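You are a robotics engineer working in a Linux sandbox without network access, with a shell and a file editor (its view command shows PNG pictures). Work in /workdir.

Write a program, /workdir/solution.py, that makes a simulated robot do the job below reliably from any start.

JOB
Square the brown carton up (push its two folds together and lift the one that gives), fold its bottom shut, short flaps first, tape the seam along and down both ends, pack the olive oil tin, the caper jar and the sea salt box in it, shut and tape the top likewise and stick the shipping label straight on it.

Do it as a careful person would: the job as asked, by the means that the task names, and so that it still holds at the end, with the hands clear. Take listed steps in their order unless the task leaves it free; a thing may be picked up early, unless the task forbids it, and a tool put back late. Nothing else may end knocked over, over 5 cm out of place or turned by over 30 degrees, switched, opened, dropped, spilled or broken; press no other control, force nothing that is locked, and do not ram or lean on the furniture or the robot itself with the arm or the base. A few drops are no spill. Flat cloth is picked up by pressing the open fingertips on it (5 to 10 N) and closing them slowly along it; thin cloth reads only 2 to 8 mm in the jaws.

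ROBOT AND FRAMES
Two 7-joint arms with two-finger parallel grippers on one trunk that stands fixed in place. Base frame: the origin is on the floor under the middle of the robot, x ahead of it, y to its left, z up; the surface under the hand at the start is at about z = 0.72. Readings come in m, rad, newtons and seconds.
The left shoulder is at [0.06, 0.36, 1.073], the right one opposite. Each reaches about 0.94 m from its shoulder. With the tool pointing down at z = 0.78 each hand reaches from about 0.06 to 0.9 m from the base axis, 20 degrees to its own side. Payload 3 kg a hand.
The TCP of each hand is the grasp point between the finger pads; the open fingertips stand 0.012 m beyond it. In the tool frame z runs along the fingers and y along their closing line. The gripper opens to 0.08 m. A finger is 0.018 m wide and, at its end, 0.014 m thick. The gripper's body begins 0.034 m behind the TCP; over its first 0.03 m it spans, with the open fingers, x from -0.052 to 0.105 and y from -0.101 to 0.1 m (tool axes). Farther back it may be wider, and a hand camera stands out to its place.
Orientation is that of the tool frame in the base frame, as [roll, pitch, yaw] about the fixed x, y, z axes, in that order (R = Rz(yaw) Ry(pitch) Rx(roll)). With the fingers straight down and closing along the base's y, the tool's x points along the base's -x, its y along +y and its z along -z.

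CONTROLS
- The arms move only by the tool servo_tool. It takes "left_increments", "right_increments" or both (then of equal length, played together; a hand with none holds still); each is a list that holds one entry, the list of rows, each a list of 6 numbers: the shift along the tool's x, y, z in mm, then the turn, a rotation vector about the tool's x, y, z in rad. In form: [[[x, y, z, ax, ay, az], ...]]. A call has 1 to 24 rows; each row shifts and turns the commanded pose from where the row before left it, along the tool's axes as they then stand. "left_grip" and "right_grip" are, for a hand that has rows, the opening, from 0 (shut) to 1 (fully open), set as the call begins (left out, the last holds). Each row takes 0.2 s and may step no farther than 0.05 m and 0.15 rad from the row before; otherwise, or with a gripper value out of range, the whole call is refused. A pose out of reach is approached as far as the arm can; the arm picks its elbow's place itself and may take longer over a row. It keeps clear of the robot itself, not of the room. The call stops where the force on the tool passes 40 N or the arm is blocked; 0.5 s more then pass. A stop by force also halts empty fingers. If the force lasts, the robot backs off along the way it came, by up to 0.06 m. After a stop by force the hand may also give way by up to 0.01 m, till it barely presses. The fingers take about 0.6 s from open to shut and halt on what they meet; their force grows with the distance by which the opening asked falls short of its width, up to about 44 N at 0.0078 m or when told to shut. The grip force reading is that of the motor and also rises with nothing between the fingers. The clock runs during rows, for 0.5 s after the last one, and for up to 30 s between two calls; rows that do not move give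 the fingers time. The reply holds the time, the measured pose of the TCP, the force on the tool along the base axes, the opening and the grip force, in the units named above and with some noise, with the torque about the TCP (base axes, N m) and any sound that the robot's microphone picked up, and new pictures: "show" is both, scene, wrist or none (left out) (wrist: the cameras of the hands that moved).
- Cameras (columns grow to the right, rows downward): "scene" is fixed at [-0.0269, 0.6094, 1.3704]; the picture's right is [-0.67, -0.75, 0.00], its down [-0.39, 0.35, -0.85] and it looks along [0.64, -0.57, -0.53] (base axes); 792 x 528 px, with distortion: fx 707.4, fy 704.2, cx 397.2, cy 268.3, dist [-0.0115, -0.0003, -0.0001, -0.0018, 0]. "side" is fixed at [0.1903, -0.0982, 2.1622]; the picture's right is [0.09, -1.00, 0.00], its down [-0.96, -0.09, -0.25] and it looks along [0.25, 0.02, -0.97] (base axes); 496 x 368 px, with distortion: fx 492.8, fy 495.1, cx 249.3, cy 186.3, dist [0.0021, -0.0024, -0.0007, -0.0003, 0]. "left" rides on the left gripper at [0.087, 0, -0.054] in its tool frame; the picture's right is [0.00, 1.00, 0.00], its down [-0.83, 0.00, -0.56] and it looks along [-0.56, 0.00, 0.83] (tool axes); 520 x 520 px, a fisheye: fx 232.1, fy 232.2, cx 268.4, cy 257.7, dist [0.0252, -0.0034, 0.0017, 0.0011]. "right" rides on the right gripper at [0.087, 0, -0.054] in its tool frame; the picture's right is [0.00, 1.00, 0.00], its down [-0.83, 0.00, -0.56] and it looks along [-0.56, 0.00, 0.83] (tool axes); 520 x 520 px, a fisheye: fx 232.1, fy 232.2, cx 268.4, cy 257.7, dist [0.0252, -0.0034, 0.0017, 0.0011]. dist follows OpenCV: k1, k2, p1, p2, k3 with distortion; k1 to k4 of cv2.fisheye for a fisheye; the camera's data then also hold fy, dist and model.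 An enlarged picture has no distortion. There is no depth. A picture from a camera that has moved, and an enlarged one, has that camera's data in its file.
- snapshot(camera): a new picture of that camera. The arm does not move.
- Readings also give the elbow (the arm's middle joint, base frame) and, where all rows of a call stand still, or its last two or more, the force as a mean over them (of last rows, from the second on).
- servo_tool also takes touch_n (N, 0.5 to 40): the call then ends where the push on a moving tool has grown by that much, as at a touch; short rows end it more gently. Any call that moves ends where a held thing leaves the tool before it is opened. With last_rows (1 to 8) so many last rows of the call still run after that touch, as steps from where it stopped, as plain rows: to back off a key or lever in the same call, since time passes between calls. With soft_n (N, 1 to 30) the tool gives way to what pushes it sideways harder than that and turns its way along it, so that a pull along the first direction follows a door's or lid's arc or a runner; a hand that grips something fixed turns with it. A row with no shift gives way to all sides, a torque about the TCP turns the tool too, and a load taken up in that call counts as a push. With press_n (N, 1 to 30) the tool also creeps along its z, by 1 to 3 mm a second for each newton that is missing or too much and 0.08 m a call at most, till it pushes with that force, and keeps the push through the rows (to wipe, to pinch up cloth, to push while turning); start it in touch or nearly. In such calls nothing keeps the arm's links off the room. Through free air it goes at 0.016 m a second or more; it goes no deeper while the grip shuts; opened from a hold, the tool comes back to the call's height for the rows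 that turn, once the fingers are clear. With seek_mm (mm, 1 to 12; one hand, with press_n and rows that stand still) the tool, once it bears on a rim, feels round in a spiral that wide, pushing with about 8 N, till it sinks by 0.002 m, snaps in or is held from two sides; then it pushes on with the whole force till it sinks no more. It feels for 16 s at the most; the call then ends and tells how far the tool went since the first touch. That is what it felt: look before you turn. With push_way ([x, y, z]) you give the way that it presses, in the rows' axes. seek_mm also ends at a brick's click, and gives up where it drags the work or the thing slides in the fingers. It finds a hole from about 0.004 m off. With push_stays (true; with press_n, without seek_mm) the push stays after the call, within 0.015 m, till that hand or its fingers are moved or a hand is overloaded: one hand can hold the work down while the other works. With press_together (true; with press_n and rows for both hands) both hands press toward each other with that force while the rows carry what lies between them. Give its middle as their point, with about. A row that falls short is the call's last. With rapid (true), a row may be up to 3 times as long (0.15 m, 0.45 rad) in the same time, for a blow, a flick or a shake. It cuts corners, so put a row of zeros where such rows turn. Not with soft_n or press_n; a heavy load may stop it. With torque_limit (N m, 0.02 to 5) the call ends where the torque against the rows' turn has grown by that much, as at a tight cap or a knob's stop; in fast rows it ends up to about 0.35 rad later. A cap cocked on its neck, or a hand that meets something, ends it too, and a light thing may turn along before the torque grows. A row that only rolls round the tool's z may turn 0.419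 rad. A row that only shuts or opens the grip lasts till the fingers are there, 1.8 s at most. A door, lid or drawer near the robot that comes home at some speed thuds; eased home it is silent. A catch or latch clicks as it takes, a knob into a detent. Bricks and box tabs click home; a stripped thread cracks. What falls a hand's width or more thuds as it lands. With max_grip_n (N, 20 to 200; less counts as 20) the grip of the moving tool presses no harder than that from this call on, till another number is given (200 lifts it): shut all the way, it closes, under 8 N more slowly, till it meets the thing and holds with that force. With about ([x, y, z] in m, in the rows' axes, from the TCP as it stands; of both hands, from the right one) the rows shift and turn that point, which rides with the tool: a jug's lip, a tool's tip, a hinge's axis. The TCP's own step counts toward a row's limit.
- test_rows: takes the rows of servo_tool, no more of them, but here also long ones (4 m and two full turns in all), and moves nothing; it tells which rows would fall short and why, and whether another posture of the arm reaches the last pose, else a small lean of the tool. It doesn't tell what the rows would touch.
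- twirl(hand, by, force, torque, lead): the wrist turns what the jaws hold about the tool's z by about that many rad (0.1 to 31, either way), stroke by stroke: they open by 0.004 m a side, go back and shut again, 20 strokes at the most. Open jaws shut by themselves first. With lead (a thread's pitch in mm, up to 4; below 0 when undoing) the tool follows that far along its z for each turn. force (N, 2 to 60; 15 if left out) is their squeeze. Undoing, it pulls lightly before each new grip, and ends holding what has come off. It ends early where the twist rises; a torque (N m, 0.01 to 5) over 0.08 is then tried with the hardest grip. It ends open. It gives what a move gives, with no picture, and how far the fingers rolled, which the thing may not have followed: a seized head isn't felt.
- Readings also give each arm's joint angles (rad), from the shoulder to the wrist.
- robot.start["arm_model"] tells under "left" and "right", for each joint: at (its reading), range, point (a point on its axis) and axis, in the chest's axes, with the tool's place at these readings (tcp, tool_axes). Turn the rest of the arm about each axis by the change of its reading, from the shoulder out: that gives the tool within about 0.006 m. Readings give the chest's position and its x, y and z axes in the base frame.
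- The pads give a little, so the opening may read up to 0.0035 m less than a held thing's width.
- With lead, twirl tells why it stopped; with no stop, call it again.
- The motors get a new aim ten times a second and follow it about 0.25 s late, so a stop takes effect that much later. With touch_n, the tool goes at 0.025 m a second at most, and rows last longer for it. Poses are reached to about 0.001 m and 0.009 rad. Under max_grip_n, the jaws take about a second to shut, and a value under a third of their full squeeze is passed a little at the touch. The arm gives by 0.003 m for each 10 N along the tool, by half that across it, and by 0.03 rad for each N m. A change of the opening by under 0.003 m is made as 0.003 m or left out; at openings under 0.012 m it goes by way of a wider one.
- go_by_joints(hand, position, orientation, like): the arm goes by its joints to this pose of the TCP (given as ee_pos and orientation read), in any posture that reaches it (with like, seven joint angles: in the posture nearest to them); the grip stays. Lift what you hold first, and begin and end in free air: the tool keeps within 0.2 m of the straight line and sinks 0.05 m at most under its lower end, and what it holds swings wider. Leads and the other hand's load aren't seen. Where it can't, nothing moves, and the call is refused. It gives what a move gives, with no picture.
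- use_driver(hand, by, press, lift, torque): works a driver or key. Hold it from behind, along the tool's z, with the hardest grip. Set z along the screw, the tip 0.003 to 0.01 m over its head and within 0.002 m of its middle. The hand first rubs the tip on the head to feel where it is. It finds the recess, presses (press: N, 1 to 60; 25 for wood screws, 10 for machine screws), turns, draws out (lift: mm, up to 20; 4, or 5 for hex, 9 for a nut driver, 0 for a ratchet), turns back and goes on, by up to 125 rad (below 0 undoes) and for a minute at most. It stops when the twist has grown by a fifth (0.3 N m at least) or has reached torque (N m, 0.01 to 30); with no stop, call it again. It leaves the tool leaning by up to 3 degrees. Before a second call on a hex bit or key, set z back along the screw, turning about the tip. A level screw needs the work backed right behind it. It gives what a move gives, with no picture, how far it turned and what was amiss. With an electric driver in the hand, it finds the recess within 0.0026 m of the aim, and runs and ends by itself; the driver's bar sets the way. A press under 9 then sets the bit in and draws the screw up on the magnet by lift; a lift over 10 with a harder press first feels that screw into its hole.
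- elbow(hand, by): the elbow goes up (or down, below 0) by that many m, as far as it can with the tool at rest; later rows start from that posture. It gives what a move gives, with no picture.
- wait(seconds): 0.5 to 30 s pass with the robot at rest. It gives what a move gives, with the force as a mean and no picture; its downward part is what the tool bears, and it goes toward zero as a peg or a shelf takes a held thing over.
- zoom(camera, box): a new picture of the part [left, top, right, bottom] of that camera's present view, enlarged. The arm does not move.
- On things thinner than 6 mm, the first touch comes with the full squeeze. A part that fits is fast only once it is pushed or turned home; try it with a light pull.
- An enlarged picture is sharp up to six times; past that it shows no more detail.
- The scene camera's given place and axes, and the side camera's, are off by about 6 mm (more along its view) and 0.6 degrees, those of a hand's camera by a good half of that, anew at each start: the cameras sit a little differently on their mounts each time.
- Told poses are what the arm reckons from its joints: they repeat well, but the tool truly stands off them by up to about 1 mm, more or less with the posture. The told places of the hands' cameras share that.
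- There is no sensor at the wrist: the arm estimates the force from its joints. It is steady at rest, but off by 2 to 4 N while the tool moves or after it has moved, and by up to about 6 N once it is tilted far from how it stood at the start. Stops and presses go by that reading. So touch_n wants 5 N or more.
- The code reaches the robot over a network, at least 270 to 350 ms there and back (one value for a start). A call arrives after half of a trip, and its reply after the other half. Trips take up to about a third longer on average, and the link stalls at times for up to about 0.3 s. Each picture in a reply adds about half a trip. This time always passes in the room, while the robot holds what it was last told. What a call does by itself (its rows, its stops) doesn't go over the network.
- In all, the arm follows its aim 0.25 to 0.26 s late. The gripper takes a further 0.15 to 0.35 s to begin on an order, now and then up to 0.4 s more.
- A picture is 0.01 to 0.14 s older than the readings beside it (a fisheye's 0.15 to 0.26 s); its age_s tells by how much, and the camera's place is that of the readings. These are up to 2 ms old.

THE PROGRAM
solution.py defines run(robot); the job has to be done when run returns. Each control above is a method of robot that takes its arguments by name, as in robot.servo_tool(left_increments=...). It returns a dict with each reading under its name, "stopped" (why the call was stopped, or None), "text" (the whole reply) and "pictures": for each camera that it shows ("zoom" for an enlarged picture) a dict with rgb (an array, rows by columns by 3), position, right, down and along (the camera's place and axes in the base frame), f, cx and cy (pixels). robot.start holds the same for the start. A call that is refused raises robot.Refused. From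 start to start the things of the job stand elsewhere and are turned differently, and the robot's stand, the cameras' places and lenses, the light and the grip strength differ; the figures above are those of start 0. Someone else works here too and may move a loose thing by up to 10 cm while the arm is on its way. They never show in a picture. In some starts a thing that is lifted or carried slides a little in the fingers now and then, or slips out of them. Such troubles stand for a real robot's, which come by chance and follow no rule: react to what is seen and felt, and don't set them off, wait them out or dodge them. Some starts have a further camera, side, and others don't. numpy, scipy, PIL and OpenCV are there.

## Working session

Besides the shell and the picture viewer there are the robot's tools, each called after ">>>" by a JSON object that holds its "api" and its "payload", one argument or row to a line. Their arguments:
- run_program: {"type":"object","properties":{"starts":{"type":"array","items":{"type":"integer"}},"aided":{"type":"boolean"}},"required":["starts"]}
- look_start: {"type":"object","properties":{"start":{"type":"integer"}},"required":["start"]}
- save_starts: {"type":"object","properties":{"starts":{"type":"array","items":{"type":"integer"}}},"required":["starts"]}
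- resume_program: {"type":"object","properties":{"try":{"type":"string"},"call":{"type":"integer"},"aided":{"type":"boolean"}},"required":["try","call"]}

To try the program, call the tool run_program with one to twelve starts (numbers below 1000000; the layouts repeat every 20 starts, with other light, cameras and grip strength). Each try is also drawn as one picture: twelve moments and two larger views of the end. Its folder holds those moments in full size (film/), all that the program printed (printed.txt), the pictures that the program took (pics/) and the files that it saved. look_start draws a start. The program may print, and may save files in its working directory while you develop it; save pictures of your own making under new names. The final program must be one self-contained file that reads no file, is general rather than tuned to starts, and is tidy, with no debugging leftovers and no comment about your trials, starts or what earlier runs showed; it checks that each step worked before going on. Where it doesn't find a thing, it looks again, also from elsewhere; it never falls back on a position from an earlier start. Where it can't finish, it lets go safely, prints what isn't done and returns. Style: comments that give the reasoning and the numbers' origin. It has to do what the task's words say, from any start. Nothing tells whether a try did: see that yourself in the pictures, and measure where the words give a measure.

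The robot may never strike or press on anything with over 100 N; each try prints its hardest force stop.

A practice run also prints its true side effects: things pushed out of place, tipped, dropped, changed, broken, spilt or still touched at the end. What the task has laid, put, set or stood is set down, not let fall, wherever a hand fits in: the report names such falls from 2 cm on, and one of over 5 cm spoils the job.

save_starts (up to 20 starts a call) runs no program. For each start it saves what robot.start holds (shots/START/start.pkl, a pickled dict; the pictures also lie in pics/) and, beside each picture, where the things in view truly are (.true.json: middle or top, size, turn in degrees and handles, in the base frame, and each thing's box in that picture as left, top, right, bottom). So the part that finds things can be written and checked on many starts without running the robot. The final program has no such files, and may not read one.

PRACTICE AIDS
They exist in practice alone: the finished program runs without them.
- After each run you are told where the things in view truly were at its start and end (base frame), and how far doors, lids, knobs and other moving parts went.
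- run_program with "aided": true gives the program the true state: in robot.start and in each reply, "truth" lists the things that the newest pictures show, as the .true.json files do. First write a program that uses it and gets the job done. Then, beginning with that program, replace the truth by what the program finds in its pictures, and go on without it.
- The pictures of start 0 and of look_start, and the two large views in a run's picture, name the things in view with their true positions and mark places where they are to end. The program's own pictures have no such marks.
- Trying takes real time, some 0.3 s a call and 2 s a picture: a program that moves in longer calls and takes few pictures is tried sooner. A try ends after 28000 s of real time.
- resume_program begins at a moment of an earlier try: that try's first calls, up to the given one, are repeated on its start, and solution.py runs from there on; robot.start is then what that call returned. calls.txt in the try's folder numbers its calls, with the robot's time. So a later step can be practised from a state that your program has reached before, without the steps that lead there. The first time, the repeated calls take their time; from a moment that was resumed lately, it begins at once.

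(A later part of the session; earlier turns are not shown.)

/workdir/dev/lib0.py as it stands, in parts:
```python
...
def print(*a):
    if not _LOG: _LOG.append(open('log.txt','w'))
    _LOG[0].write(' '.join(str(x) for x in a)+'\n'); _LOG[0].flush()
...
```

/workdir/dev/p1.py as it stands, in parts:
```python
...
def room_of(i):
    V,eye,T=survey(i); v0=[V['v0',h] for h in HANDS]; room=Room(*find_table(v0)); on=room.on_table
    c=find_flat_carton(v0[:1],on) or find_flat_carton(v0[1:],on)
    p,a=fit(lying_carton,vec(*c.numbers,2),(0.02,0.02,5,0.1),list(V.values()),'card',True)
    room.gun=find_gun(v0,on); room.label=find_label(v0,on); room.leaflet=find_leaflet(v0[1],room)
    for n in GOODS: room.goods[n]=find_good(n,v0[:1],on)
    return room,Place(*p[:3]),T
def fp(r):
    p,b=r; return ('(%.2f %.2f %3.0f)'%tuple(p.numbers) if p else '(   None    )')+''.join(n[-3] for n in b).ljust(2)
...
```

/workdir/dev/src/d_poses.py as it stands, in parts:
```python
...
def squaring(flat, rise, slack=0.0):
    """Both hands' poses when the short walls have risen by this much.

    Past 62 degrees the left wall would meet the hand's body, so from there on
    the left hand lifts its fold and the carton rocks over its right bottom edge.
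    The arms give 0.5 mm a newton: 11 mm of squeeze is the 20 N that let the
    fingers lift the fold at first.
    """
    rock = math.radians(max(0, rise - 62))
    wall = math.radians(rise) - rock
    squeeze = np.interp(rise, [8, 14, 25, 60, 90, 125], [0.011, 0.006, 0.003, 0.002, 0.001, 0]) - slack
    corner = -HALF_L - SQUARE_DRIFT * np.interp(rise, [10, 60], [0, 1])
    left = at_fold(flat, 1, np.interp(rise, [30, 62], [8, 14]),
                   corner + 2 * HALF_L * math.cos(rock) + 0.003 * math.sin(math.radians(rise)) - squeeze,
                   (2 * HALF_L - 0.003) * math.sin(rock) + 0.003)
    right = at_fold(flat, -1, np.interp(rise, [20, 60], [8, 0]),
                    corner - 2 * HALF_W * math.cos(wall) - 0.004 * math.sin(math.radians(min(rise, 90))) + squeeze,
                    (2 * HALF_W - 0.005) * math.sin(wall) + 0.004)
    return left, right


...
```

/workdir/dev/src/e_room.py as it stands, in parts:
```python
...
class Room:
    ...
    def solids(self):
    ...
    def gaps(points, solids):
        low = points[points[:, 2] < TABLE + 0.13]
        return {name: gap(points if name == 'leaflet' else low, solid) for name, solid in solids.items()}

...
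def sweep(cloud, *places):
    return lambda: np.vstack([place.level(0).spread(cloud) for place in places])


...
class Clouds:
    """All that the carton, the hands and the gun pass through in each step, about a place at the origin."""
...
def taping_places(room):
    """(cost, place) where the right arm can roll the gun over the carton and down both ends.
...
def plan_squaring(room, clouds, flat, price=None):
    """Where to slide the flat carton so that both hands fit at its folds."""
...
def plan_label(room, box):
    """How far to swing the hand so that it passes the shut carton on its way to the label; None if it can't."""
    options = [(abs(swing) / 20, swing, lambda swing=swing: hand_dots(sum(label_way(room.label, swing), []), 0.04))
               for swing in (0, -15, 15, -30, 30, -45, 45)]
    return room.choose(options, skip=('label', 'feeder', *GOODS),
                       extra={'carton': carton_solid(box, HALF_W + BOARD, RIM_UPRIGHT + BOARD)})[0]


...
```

```bash
cd /workdir/dev; sed -i 's/np.interp(rise, \[30, 62\], \[8, 14\])/np.interp(rise, [35, 62], [0, 14])/' src/d_poses.py; cat > p2.py <<'EOF'
from p1 import *
cl=Clouds()
for i in (10,15,8):
  room,flat,T=room_of(i); S=room.solids(); print(i,room.gun.numbers*100,room.label.numbers*100,room.front,room.right)
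  out=[]
  for cost,p in taping_places(room):
    g=room.gaps(sweep(cl.top,p)(),S); g={k:round(v*1000) for k,v in g.items() if v<0.02 and k not in GOODS}
    if min(g.values(),default=9)>-3: out.append((round(cost+sum(((20-v)/8)**2 for v in g.values()),1),'%.2f %.2f %.0f'%tuple(p.numbers),g,plan_label(room,p)))
  out.sort(key=lambda o:o[0])
  for o in out[:6]+[o for o in out[6:] if o[3] is not None][:3]: print('  ',o)
for i in range(20):
  room,flat,T=room_of(i); print(i,fp((flat,[])),fp(plan_squaring(room,cl,flat,2.5)),end=' |\n'[1+i%2])
EOF
python3 p2.py
```

```text
10 [  35.9  -40.5 1382.9] [ 60.5  -1.7 463.2] 0.24400000000000013 -0.48599999999999965
   (np.float64(3.6), '0.40 -0.11 54', {'feeder': 18, 'label': 16}, None)
   (np.float64(3.7), '0.39 -0.10 55', {'feeder': 20, 'label': 17}, None)
   (np.float64(3.9), '0.39 -0.08 54', {'feeder': 18, 'label': 12}, None)
   (np.float64(4.0), '0.40 -0.09 53', {'feeder': 12, 'label': 15}, None)
   (np.float64(4.1), '0.40 -0.12 52', {'feeder': 16, 'label': 13, 'roll': 19}, None)
   (np.float64(4.3), '0.40 -0.10 52', {'feeder': 17, 'label': 9}, None)
15 [ 54.  -45.  843.8] [  75.5  -16.3 1979.3] 0.40400000000000025 -0.5799999999999997
   (np.float64(1.3), '0.52 -0.24 31', {'feeder': 16, 'label': 16, 'roll': 19}, None)
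   (np.float64(1.5), '0.52 -0.25 30', {'feeder': 16, 'label': 16, 'roll': 16}, None)
   (np.float64(1.5), '0.51 -0.23 32', {'feeder': 16, 'label': 15}, None)
   (np.float64(1.6), '0.51 -0.26 32', {'feeder': 16, 'label': 16, 'roll': 17}, None)
   (np.float64(1.6), '0.51 -0.24 33', {'feeder': 16, 'label': 16}, None)
   (np.float64(1.6), '0.50 -0.21 34', {'feeder': 16}, None)
   (np.float64(4.8), '0.50 -0.13 37', {}, 45)
   (np.float64(5.7), '0.50 -0.11 38', {}, 45)
8 [  40.   -46.5 3065.8] [   65.4    -0.9 -1801.9] 0.24400000000000013 -0.5999999999999998
   (np.float64(1.2), '0.43 -0.11 47', {'feeder': 20, 'label': 16}, -15)
   (np.float64(1.3), '0.43 -0.12 48', {'feeder': 20, 'label': 16}, -15)
   (np.float64(1.3), '0.42 -0.09 50', {}, -30)
   (np.float64(1.4), '0.42 -0.10 50', {'label': 20}, -15)
   (np.float64(1.4), '0.43 -0.10 49', {'label': 16}, -30)
   (np.float64(1.4), '0.43 -0.09 47', {'label': 16}, -30)
   (np.float64(1.4), '0.43 -0.08 48', {'label': 18}, -30)
   (np.float64(1.5), '0.42 -0.11 49', {'label': 16}, -15)
   (np.float64(1.6), '0.41 -0.08 51', {}, -30)
0 (0.50 -0.02  29)   (0.49 0.05  29)t |1 (0.52 -0.13 -12)   (0.46 -0.09 -12)t 
2 (0.53 -0.03  18)   (0.48 -0.04  -6)  |3 (0.48 -0.21  27)   (0.41 -0.22   3)  
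4 (0.55 -0.03  -5)   (0.43 -0.03  -5)t |5 (0.52 -0.13   0)   (0.47 -0.11 -12)  
6 (0.47 -0.03  -0)   (0.41 0.01  -0)t |7 (0.42 -0.16  -5)   (0.42 -0.11  -5)t 
8 (0.48 -0.05  -8)   (0.42 -0.04 -20)j |9 (0.47 -0.22  -0)   (0.43 -0.21 -12)j 
10 (0.37 -0.02  -7)   (0.40 -0.01 -19)  |11 (0.54 -0.20   9)   (0.42 -0.14   9)t 
12 (0.41 -0.11 -15)   (0.41 -0.03 -15)t |13 (0.46 -0.09  14)   (0.45 -0.12 -10)  
14 (0.49 -0.12   0)   (0.44 -0.13 -24)  |15 (0.55 -0.06 -15)   (0.52 -0.10 -15)  
16 (0.45 -0.23   4)   (0.42 -0.25  -8)t |17 (0.49 -0.20 -33)   (0.49 -0.17 -33)j 
18 (0.42 -0.13  -2)   (0.40 -0.10 -14)t |19 (0.55 -0.13   2)   (0.47 -0.08   2)t 
```

```bash
cd /workdir; ls; ls dev dev/src; wc -l dev/src/*; cat dev/mk.sh; cat dev/src/a_base.py
```

```text
dev
pics
runs
shots
solution.py
start0
dev:
L
M
aik.py
c1.py
c2.py
col.py
e1.py
e10.py
e11.py
e12.py
e13.py
e14.py
e15.py
e16.py
e17.py
e18.py
e19.py
e2.py
e20.py
e21.py
e22.py
e23.py
e24.py
e25.py
e26.py
e27.py
e28.py
e29.py
e3.py
e30.py
e31.py
e32.py
e33.py
e34.py
e35.py
e36.py
e37.py
e38.py
e39.py
e4.py
e40.py
e41.py
e42.py
e43.py
e5.py
e6.py
e7.py
e8.py
e9.py
k1.py
k2.py
kin.py
lib0.py
lib1.py
lib2.py
lib3.py
lib4.py
mk.sh
ortho.py
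p1.py
p2.py
s1.py
s2.py
s3.py
s4.py
s5.py
s6.py
s7.py
s8.py
s9.py
src
tab.py
v1.py
v2.py

dev/src:
a_base.py
b_arms.py
c_vision.py
d_poses.py
e_room.py
  212 dev/src/a_base.py
  140 dev/src/b_arms.py
  313 dev/src/c_vision.py
  193 dev/src/d_poses.py
  253 dev/src/e_room.py
 1111 total
#!/bin/bash
# usage: mk.sh file1 file2 ... -> solution.py
cd /workdir/dev; cat "$@" > ../solution.py
"""Square a flat carton, tape its bottom, pack it, tape its top and label it.

Everything is found with the two hand cameras, by fitting models made of blocks
to the edges in their pictures. Lengths are in m and angles in degrees. A pose
is a pair (position of the TCP, rotation matrix of the tool) in the base frame.
"""
import itertools
import math

import cv2
import numpy as np
from scipy.spatial.transform import Rotation

LEFT, RIGHT = 'left', 'right'
HANDS = (LEFT, RIGHT)
SIDE = {LEFT: 1, RIGHT: -1}
X, Y, Z = np.eye(3)

# From the robot's description.
TABLE = 0.72
SHOULDER = {hand: np.array([0.06, 0.36 * SIDE[hand], 1.073]) for hand in HANDS}
TIP = 0.012                                 # fingertips beyond the TCP
OPEN = 0.08
LENS = np.array([0.087, 0.0, -0.054])       # hand camera, in tool axes
GAZE = np.array([-0.562, 0.0, 0.827])

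# The carton, measured in rectified pictures: half its inside length and width,
# the height between the hinges of the long flaps, and the board.
HALF_L, HALF_W, HEIGHT = 0.105, 0.07, 0.101
FLAP, BOARD = 0.0705, 0.0037
SHORT_DROP = 0.004                          # the short flaps hinge that much lower
FLAP_INSET = 0.003                          # a flap is narrower than its wall by this a side
END = HALF_L + BOARD                        # outside of an end wall
RIM_UPRIGHT = TABLE + BOARD / 2 + HEIGHT    # upper hinges when it stands on its shut bottom
RIM_UPENDED = TABLE + FLAP + HEIGHT         # and when it stands on its open flaps

# The goods: length, width and height as they lie, and their colour's name.
TIN, JAR, SALT = 'olive oil tin', 'caper jar', 'sea salt box'
GOODS = {TIN: (0.122, 0.054, 0.04), JAR: (0.052, 0.052, 0.065), SALT: (0.08, 0.054, 0.04)}
LABEL_L, LABEL_W, LABEL_Z = 0.114, 0.076, TABLE + 0.075


class Trouble(Exception):
    """A step did not work out; the message says what was seen or felt."""


# ---------------------------------------------------------------- geometry

def vec(*values):
    return np.array(values, float)


def unit(v):
    v = np.asarray(v, float)
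    return v / np.linalg.norm(v, axis=-1, keepdims=True)


def rot(axis, degrees):
    return Rotation.from_rotvec(unit(axis) * math.radians(degrees)).as_matrix()


def frame(z, x):
    """The rotation with this z axis whose x axis lies nearest to x."""
    z = unit(z)
    x = unit(np.asarray(x, float) - z * np.dot(x, z))
    return np.column_stack([x, np.cross(z, x), z])


def down(yaw):
    """Fingers straight down; at yaw 0 the camera is on the robot's side."""
    return rot(Z, yaw) @ frame(-Z, -X)


def moved(pose, by):
    return pose[0] + by, pose[1]


def raised(pose, by):
    return moved(pose, Z * by)


def backed(pose, by):
    """The pose drawn back along the fingers."""
    return moved(pose, -pose[1][:, 2] * by)


def wrap(angle, middle=0.0, period=360.0):
    return (angle - middle + period / 2) % period - period / 2 + middle


class Place:
    """A level frame: an origin and a turn about the vertical."""

    def __init__(self, x, y, yaw, z=TABLE):
        self.origin, self.yaw, self.axes = vec(x, y, z), float(yaw), rot(Z, yaw)
        self.x, self.y = self.axes[:, 0], self.axes[:, 1]

    def at(self, x, y, z=0.0):
        return self.origin + self.axes @ vec(x, y, z)

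    def local(self, points):
        return (np.asarray(points) - self.origin) @ self.axes

    def spread(self, points):
        return self.origin + np.asarray(points) @ self.axes.T

    def level(self, z):
        return Place(*self.origin[:2], self.yaw, z)

    def shifted(self, x, y, turn=0.0):
        return Place(*self.at(x, y)[:2], self.yaw + turn, self.origin[2])

    @property
    def numbers(self):
        return vec(*self.origin[:2], self.yaw)

    def apart(self, other):
        return float(np.linalg.norm((self.origin - other.origin)[:2]))


# ---------------------------------------------------------------- models
# A model is an array of blocks; a block is a corner and its three edges.

def cuboid(middle, size, axes=np.eye(3)):
    edges = (axes * size).T
    return np.array([[np.asarray(middle) - edges.sum(0) / 2, *edges]])


def disc(middle, radius, thickness, axes=np.eye(3)):
    """Eight bars across one another make a sixteen-sided disc."""
    size = (2 * radius * 0.994, 2 * radius * math.tan(math.pi / 16), thickness)
    return np.vstack([cuboid(middle, size, axes @ rot(Z, 22.5 * k)) for k in range(8)])


def placed(blocks, axes, origin):
    blocks = blocks @ axes.T
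    blocks[:, 0] += origin
    return blocks


def carton_blocks(skew, upper, lower):
    """The carton about its middle, x along its length and z along its walls.

    skew shears the +y wall toward +x. upper and lower hold the inward bends of
    the flaps on the walls at +x, +y, -x and -y.
    """
    shear = vec(math.sin(math.radians(skew)), math.cos(math.radians(skew)), 0) * HALF_W
    corners = [X * HALF_L - shear, X * HALF_L + shear, -X * HALF_L + shear, -X * HALF_L - shear]
    blocks = []
    for k, corner in enumerate(corners):
        span = corners[(k + 1) % 4] - corner
        along = unit(span)
        out = vec(along[1], -along[0], 0)
        half = HEIGHT / 2 - (0 if k % 2 else SHORT_DROP)
        blocks.append([corner - Z * half, span, out * BOARD, Z * 2 * half])
        for up, bend in ((Z, math.radians(upper[k])), (-Z, math.radians(lower[k]))):
            face = out * math.cos(bend) + up * math.sin(bend)
            reach = up * math.cos(bend) - out * math.sin(bend)
            hinge = corner + along * FLAP_INSET + up * half + (out - face) * BOARD / 2
            blocks.append([hinge, span - along * 2 * FLAP_INSET, face * BOARD, reach * FLAP])
    return np.array(blocks)


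def lying_carton(p):
    """p: x, y, yaw and the rise of the short walls (2 degrees when flat).

    x, y is the middle of the long wall that lies on the table; yaw points along
    the walls, from the bottom flaps to the top flaps. The fold that gives is on
    the right.
    """
    rise = math.radians(p[3])
    axes = np.column_stack([-Y, Z, -X])
    middle = vec(0, -HALF_W * math.cos(rise), BOARD + HALF_W * math.sin(rise))
    blocks = placed(carton_blocks(90 - p[3], (0,) * 4, (0,) * 4), axes, middle)
    return placed(blocks, rot(Z, p[2]), vec(p[0], p[1], TABLE))


def standing_carton(rim, lower):
    """The model for p: x, y, yaw, skew and the four upper flaps' bends."""
    def model(p):
        return placed(carton_blocks(p[3], p[4:8], (lower,) * 4), rot(Z, p[2]), vec(p[0], p[1], rim - HEIGHT / 2))
    return model


def carton_on_end(p):
    """p: x, y, yaw of the carton that lies on an end wall, open toward -x, and its flaps' bends."""
    return placed(carton_blocks(0, p[3:7], (90,) * 4), rot(Z, p[2]) @ rot(Y, -90), vec(p[0], p[1], TABLE + END))


# The gun in its own frame: origin in the middle of the handle, x toward the
# nose, z up as it lies on the table. Measured in rectified pictures.
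GUN_Z = TABLE + 0.029
GUN_ROLL = vec(0.1215, 0.0255, 0)
GUN_ROLLER, ROLLER_R = vec(0.225, -0.032, 0), 0.012
GUN_RED = np.vstack([cuboid((0, 0, 0), (0.127, 0.02, 0.028)), disc(GUN_ROLL + Z * 0.024, 0.0375, 0.004)])


def gun_model(p):
    return placed(GUN_RED, rot(Z, p[2]), vec(p[0], p[1], GUN_Z))


def label_model(z):
    """The model for p: x, y and the yaw of the label's length."""
    return lambda p: cuboid((p[0], p[1], z), (LABEL_L, LABEL_W, 0.0004), rot(Z, p[2]))


def good_model(name, size, floor=TABLE):
    """The model for p: x, y, yaw. Of the jar only the lid has a colour of its own."""
    if name == JAR:
        return lambda p: disc((p[0], p[1], floor + size[2] - 0.006), 0.025, 0.012)
    return lambda p: cuboid((p[0], p[1], floor + size[2] / 2), size, rot(Z, p[2]))
```

```bash
cd /workdir; cat dev/src/b_arms.py; cat dev/src/d_poses.py
```

```text
# ---------------------------------------------------------------- the arms

# Elbow up and every joint in the middle of its range. The arms pick their own
# postures and drift toward their limits, so they return to this between steps.
EASY_POSTURE = {LEFT: (0.5, 0, 0, 2, 0, 1.1, 0), RIGHT: (0, 0, 0, 2, 0, 1.1, 0)}
EASY_YAW = {LEFT: -80, RIGHT: 60}           # the middle of each wrist's range over the table
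CLEAR = 1.1                                 # a TCP this high clears everything on the table
FAST, SLOW, CREEP = 0.045, 0.014, 0.004     # m a row; a hard thing met at SLOW takes some 60 N


def lean_of(turn):
    """The shortest turn that takes fingers pointing down to where these point."""
    axis = np.cross(-Z, turn[:, 2])
    sine = np.linalg.norm(axis)
    return axis * (math.atan2(sine, -turn[2, 2]) / sine if sine > 1e-9 else 0)


def yaw_of(hand, turn):
    level = Rotation.from_rotvec(-lean_of(turn)).as_matrix() @ turn @ down(0).T
    return wrap(math.degrees(math.atan2(level[1, 0], level[0, 0])), EASY_YAW[hand])


def route(hand, start, end):
    """Poses from start to end that turn the wrist the way round that its joint allows."""
    yaws, leans = [yaw_of(hand, pose[1]) for pose in (start, end)], [lean_of(pose[1]) for pose in (start, end)]
    count = int((abs(yaws[1] - yaws[0]) + math.degrees(np.linalg.norm(leans[1] - leans[0]))) / 7.5) + 1
    return [(start[0] + (end[0] - start[0]) * k,
             Rotation.from_rotvec(leans[0] + (leans[1] - leans[0]) * k).as_matrix()
             @ down(yaws[0] + (yaws[1] - yaws[0]) * k)) for k in np.linspace(0, 1, count + 1)[1:]]


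def within_reach(hand, pose):
    """The wrist lies 0.207 m behind the TCP and 0.088 m to the side, and at most 0.719 m from the shoulder."""
    flange = pose[0] - pose[1][:, 2] * 0.207 - SHOULDER[hand]
    along = flange @ pose[1][:, 2]
    stretch = math.hypot(along, math.sqrt(max(flange @ flange - along ** 2, 0)) - 0.088)
    bearing = math.degrees(math.atan2(flange[1], flange[0]))
    # The last joint turns 164 degrees either way from a hand yawed by 45 degrees.
    return stretch < 0.7 and abs(yaw_of(hand, pose[1]) - bearing + 45 * SIDE[hand]) < 155


class Arms:
    """Moves the hands through poses of the base frame and keeps the last readings."""

    def __init__(self, robot):
        self.robot, self.reading, self.heard = robot, {}, ''
        self.call('wait', seconds=0.5)
        self.aim = {hand: self.pose(hand) for hand in HANDS}

    def call(self, control, **arguments):
        try:
            reply = getattr(self.robot, control)(**arguments)
        except self.robot.Refused as refusal:
            raise Trouble(f'{control} was refused: {refusal}') from None
        self.reading.update(reply)
        self.heard += ''.join(line for line in reply['text'].splitlines() if line.startswith('heard'))
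        return reply

    def pose(self, hand):
        return (np.array(self.reading[hand + '_ee_pos']),
                Rotation.from_euler('xyz', self.reading[hand + '_orientation']).as_matrix())

    def opening(self, hand):
        return self.reading[hand + '_opening']

    def force(self, hand):
        return np.array(self.reading[hand + '_contact_force'])

    def move(self, step=FAST, turn=0.14, grip=None, rest=0, show=None, **options):
        """Take left and/or right through a pose or a list of poses, in straight lines and in step.

        step and turn limit a row, grip is the opening of the moving hands and rest adds still rows.
        """
        ways = {hand: options.pop(hand) for hand in HANDS if hand in options}
        ways = {hand: [self.aim[hand], *(way if isinstance(way, list) else [way])] for hand, way in ways.items()}
        legs = max(len(way) for way in ways.values())
        paths = {hand: [] for hand in ways}
        for leg in range(1, legs):
            spans = {}
            for hand, way in ways.items():
                start, end = way[min(leg - 1, len(way) - 1)], way[min(leg, len(way) - 1)]
                spans[hand] = start, end[0] - start[0], Rotation.from_matrix(start[1].T @ end[1]).as_rotvec()
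            count = max(1, *(math.ceil(max(np.linalg.norm(shift) / step, np.linalg.norm(twist) / turn) - 1e-6)
                             for _, shift, twist in spans.values()))
            for hand, (start, shift, twist) in spans.items():
                paths[hand] += [(start[0] + shift * k, start[1] @ Rotation.from_rotvec(twist * k).as_matrix())
                                for k in np.arange(1, count + 1) / count]
        paths = {hand: path + path[-1:] * rest for hand, path in paths.items()}
        total = max(len(path) for path in paths.values())
        for first in range(0, total, 24):
            arguments = dict(options, show=show if show and first + 24 >= total else 'none')
            for hand, path in paths.items():
                part = path[first:first + 24]
                arguments[hand + '_increments'] = [[
                    [*map(float, a[1].T @ (b[0] - a[0]) * 1000), *map(float, Rotation.from_matrix(a[1].T @ b[1]).as_rotvec())]
                    for a, b in zip([self.aim[hand], *part], part)]]
                if grip is not None:
                    arguments[hand + '_grip'] = min(1.0, grip / OPEN)
            reply = self.call('servo_tool', **arguments)
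            short = 'out of reach' in reply['text']
            for hand, path in paths.items():
                # After a stop or a row that fell short the robot goes on from where it is.
                self.aim[hand] = self.pose(hand) if reply['stopped'] or short else path[first:first + 24][-1]
            if short or (reply['stopped'] and 'touch_n' not in options):
                raise Trouble(reply['stopped'] or 'a pose was out of reach')
            if reply['stopped']:
                break
        return reply

    def go(self, **options):
        """Like move, for long ways through free air."""
        for hand in HANDS:
            if hand in options:
                poses = options[hand] if isinstance(options[hand], list) else [options[hand]]
                options[hand] = [p for a, b in zip([self.aim[hand], *poses], poses) for p in route(hand, a, b)]
        return self.move(**options)

    def grip(self, hand, opening, **options):
        """Four still rows cover the fingers' delay and their travel."""
        self.move(grip=opening, rest=3, **{hand: self.aim[hand]}, **options)
        return self.opening(hand)

    def rise(self, *hands):
        low = {hand: raised(self.aim[hand], CLEAR - self.aim[hand][0][2]) for hand in hands
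               if self.aim[hand][0][2] < CLEAR - 0.02}
        if low:
            self.move(**low)

    def ease(self, hand, pose):
        """Go to a high pose in an easy posture."""
        self.rise(hand)
        self.call('go_by_joints', hand=hand, position=[*map(float, pose[0])], like=[*EASY_POSTURE[hand]],
                  orientation=[*map(float, Rotation.from_matrix(pose[1]).as_euler('xyz'))])
        self.aim[hand] = self.pose(hand)

    def park(self, hand):
        """Out of the other arm's way."""
        self.ease(hand, (vec(0.45, 0.25, CLEAR), down(-60)) if hand == LEFT else (vec(0.45, -0.65, CLEAR), down(20)))


# ---------------------------------------------------------------- how the hands meet the carton
# A standing carton is given as a Place: the middle of its rim (the upper hinges
# of the long flaps), x along the seam. s is +1 or -1 for the wall at +y or -y
# (long flaps) or at +x or -x (short flaps). A flap's bend counts inward.

def touching(turn, point, normal, opening=0.0, toward=None):
    """The pose whose fingertips just meet the plane through point; with toward, only the finger on that side."""
    tips = np.array([(x, s * (opening / 2 + y), TIP) for s in (1, -1) for x in (-0.009, 0.009) for y in (0, 0.014)])
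    if toward is not None:
        tips = tips[tips[:, 1] * (turn[:, 1] @ toward) > 0]
    tips = tips @ turn.T
    middle = tips.mean(0)
    return point - middle + normal * (middle @ normal - (tips @ normal).min()), turn


def leaning(place, s, lean):
    """Fingers down, closing along the place's x, leaning out toward s * y, the camera on that side too."""
    return place.axes @ rot(X, -s * lean) @ frame(-Z, s * Y)


def long_flap(box, s, bend):
    """The hinge of a long flap, its outer normal and its direction."""
    turn = box.axes @ rot(X, s * bend)
    return box.at(0, s * HALF_W), turn @ (s * Y), turn @ Z


def short_flap(box, s, bend, aside):
    turn = box.axes @ rot(Y, -s * bend)
    return box.at(s * HALF_L, aside, -SHORT_DROP), turn @ (s * X), turn @ Z


# While the carton rises both hands drift to the right by this much, which keeps the left one off the goods.
SQUARE_DRIFT = 0.07


def at_fold(flat, s, lean, y, z):
    """The inner corners of the fingertips at a fold of the lying carton."""
    turn = leaning(flat, s, lean)
    return flat.at(0, y, z) - turn @ vec(-0.009, 0, TIP), turn


def squaring(flat, rise, slack=0.0):
    """Both hands' poses when the short walls have risen by this much.

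    Past 62 degrees the left wall would meet the hand's body, so from there on
    the left hand lifts its fold and the carton rocks over its right bottom edge.
    The arms give 0.5 mm a newton: 11 mm of squeeze is the 20 N that let the
    fingers lift the fold at first.
    """
    rock = math.radians(max(0, rise - 62))
    wall = math.radians(rise) - rock
    squeeze = np.interp(rise, [8, 14, 25, 60, 90, 125], [0.011, 0.006, 0.003, 0.002, 0.001, 0]) - slack
    corner = -HALF_L - SQUARE_DRIFT * np.interp(rise, [10, 60], [0, 1])
    left = at_fold(flat, 1, np.interp(rise, [35, 62], [0, 14]),
                   corner + 2 * HALF_L * math.cos(rock) + 0.003 * math.sin(math.radians(rise)) - squeeze,
                   (2 * HALF_L - 0.003) * math.sin(rock) + 0.003)
    right = at_fold(flat, -1, np.interp(rise, [20, 60], [8, 0]),
                    corner - 2 * HALF_W * math.cos(wall) - 0.004 * math.sin(math.radians(min(rise, 90))) + squeeze,
                    (2 * HALF_W - 0.005) * math.sin(wall) + 0.004)
    return left, right


def level_pinch(place, point, swing):
    """The left hand level, its jaws one above the other and its camera on the left, at a level flap."""
    return point, place.axes @ rot(Z, swing) @ frame(X, Y)


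def upright_pinch(box, s):
    return box.at(0, s * (HALF_W + BOARD / 2), FLAP - 0.018), box.axes @ down(0)


def short_push(box, s, bend, away=0.0):
    """The inner finger of an open hand on the outside of a short flap.

    It stands 10 mm toward the corner that is too wide, so that the flap, as it
    comes down between the long walls, wedges the carton square.
    """
    hinge, normal, way = short_flap(box, s, bend, s * 0.01)
    reach = np.interp(bend, [90, 120, 150], [0.055, 0.05, 0.044])
    turn = box.axes @ rot(Y, s * 25) @ frame(-Z, -s * Y)
    return touching(turn, hinge + normal * (BOARD + away) + way * reach, normal, OPEN, -s * box.x)


def short_press(box, s, bend, lift=0.0):
    """The shut fingers' end on the top edge of a short flap; near its shut position on its face."""
    hinge, normal, way = short_flap(box, s, bend, 0.02)
    lean = np.interp(bend, [0, 25, 60, 90], [20, 30, 25, 15])
    turn = box.axes @ rot(Y, s * lean) @ frame(-Z, Y)
    if bend + lean < 85:
        position = hinge + normal * BOARD + way * (FLAP - SHORT_DROP) - turn[:, 2] * TIP
    else:
        position = touching(turn, hinge + normal * BOARD + way * np.interp(bend, [60, 80], [0.06, 0.052]), normal)[0]
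    return position + Z * (lift - np.interp(bend, [15, 40, 70], [0.003, 0.002, 0.001])), turn


def long_press(box, s, bend, lift=0.0):
    """The fingers' ends on the top edge of a long flap.

    A push from the side would slide the light carton; pressed from above, it
    stays, and the ends of the fingers hold the edge by friction.
    """
    hinge, normal, way = long_flap(box, s, bend)
    lean = np.interp(bend, [0, 25, 45, 80], [20, 35, 35, 55])
    turn = leaning(box, s, lean)
    position = hinge + normal * BOARD + way * FLAP - turn[:, 2] * TIP
    if bend + lean >= 90:
        position = position - way * np.interp(bend, [55, 80], [0.009, 0.016]) - turn[:, 0] * 0.009
    return position + Z * (lift - np.interp(bend, [15, 40, 70, 90], [0.004, 0.002, 0.001, 0.002])), turn


def hold_short(box, z, x=0.0, tilt=0.0):
    """The open left hand with a finger on each short flap, close to the left long flap."""
    return touching(box.axes @ rot(X, -8) @ rot(Y, tilt) @ frame(-Z, Y), box.at(x, 0.028, z), Z, OPEN)


def hold_long(box, z):
    """The open left hand with a finger on each long flap, leaning away from the right arm's way."""
    return touching(box.axes @ rot(Z, -48) @ rot(Y, -42) @ frame(-Z, X), box.at(-0.04, 0, BOARD + z), Z, OPEN)


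def hold_side(box, z):
    """The open left hand on the left rim, clear of the tape."""
    return touching(leaning(box, 1, 35), box.at(0, 0.055, BOARD + z), Z, OPEN)


def at_wall(box, s, gap, lean, opening, x=0.0, z=-0.025):
    return touching(leaning(box, s, lean), box.at(x, s * (HALF_W + BOARD + gap), z), s * box.y, opening)


def clamping(box, s, gap):
    """Nearly level, so that the fingers' ends bear on the wall: their sides are too smooth to hold it."""
    return at_wall(box, s, gap, 82, 0.05, x=-0.055, z=-0.02)


def splaying(box, s, bend, away=0.0):
    """The fingers on the inside of a long flap that is bent outward (below 0)."""
    hinge, normal, way = long_flap(box, s, bend)
    point = hinge + way * np.interp(bend, [-150, -90], [0.045, 0.055]) - normal * away
    return touching(leaning(box, s, np.interp(bend, [-90, -20], [3, 20])), point, -normal, 0.06)


def unsplaying(box, s, bend, away=0.0):
    """The side of the fingers at the edge of a splayed long flap; once it is up, their tips on its outside."""
    hinge, normal, way = long_flap(box, s, bend)
    turn = leaning(box, s, 25)
    if bend < -25:
        return hinge + way * FLAP + normal * BOARD + turn[:, 0] * (0.009 + away), turn
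    return touching(turn, hinge + way * 0.058 + normal * (BOARD + away), normal, 0.06)


def quarter_turn(start, end):
    """Middles and turns of a carton that is lifted, tipped away from the robot by 90 degrees and lowered.

    start and end are Places at its middle. Midway that is 0.17 m up: its corners
    reach 0.16 m from it.
    """
    way = [(start.origin + Z * 0.02, np.eye(3))]
    for share in np.linspace(0, 1, 16):
        middle = start.origin + (end.origin - start.origin) * share
        middle[2] = TABLE + 0.17
        way.append((middle, rot(Z, start.yaw + (end.yaw - start.yaw) * share) @ rot(Y, 90 * share) @ start.axes.T))
    return way + [(end.origin + Z * 0.012, way[-1][1])]


def carried(pose, about, way):
    return [(middle + turn @ (pose[0] - about), turn @ pose[1]) for middle, turn in way]


# The gun is taken from above where its handle ends at the roll, near its centre of weight.
GUN_GRIP = vec(0.04, 0, 0.002)
GUN_GRASP = GUN_GRIP, down(0)


def gun_at(box, x, z, lean):
    """The gun's frame with its roller's axis at x along the seam and z over the shut flaps.

    At lean 0 its nose points straight down; a greater lean tips the handle toward the robot.
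    """
    axes = box.axes @ rot(Y, -lean) @ np.column_stack([-Z, X, -Y])
    return box.at(x, 0, BOARD + z) - axes @ GUN_ROLLER, axes


def holding(thing, grasp):
    """The hand's pose that puts a thing, gripped so, at this pose."""
    return thing[0] + thing[1] @ grasp[0], thing[1] @ grasp[1]


def label_pinch(tip, yaw, pitch, swing=0.0):
    """The left hand at the near end of a label that points along yaw, pitched down and swung about it."""
    turn = rot(Z, yaw) @ rot(Y, pitch - 35) @ rot(Z, swing) @ rot(Y, 35) @ frame(X, Y)
    return tip - turn[:, 2] * TIP, turn
```

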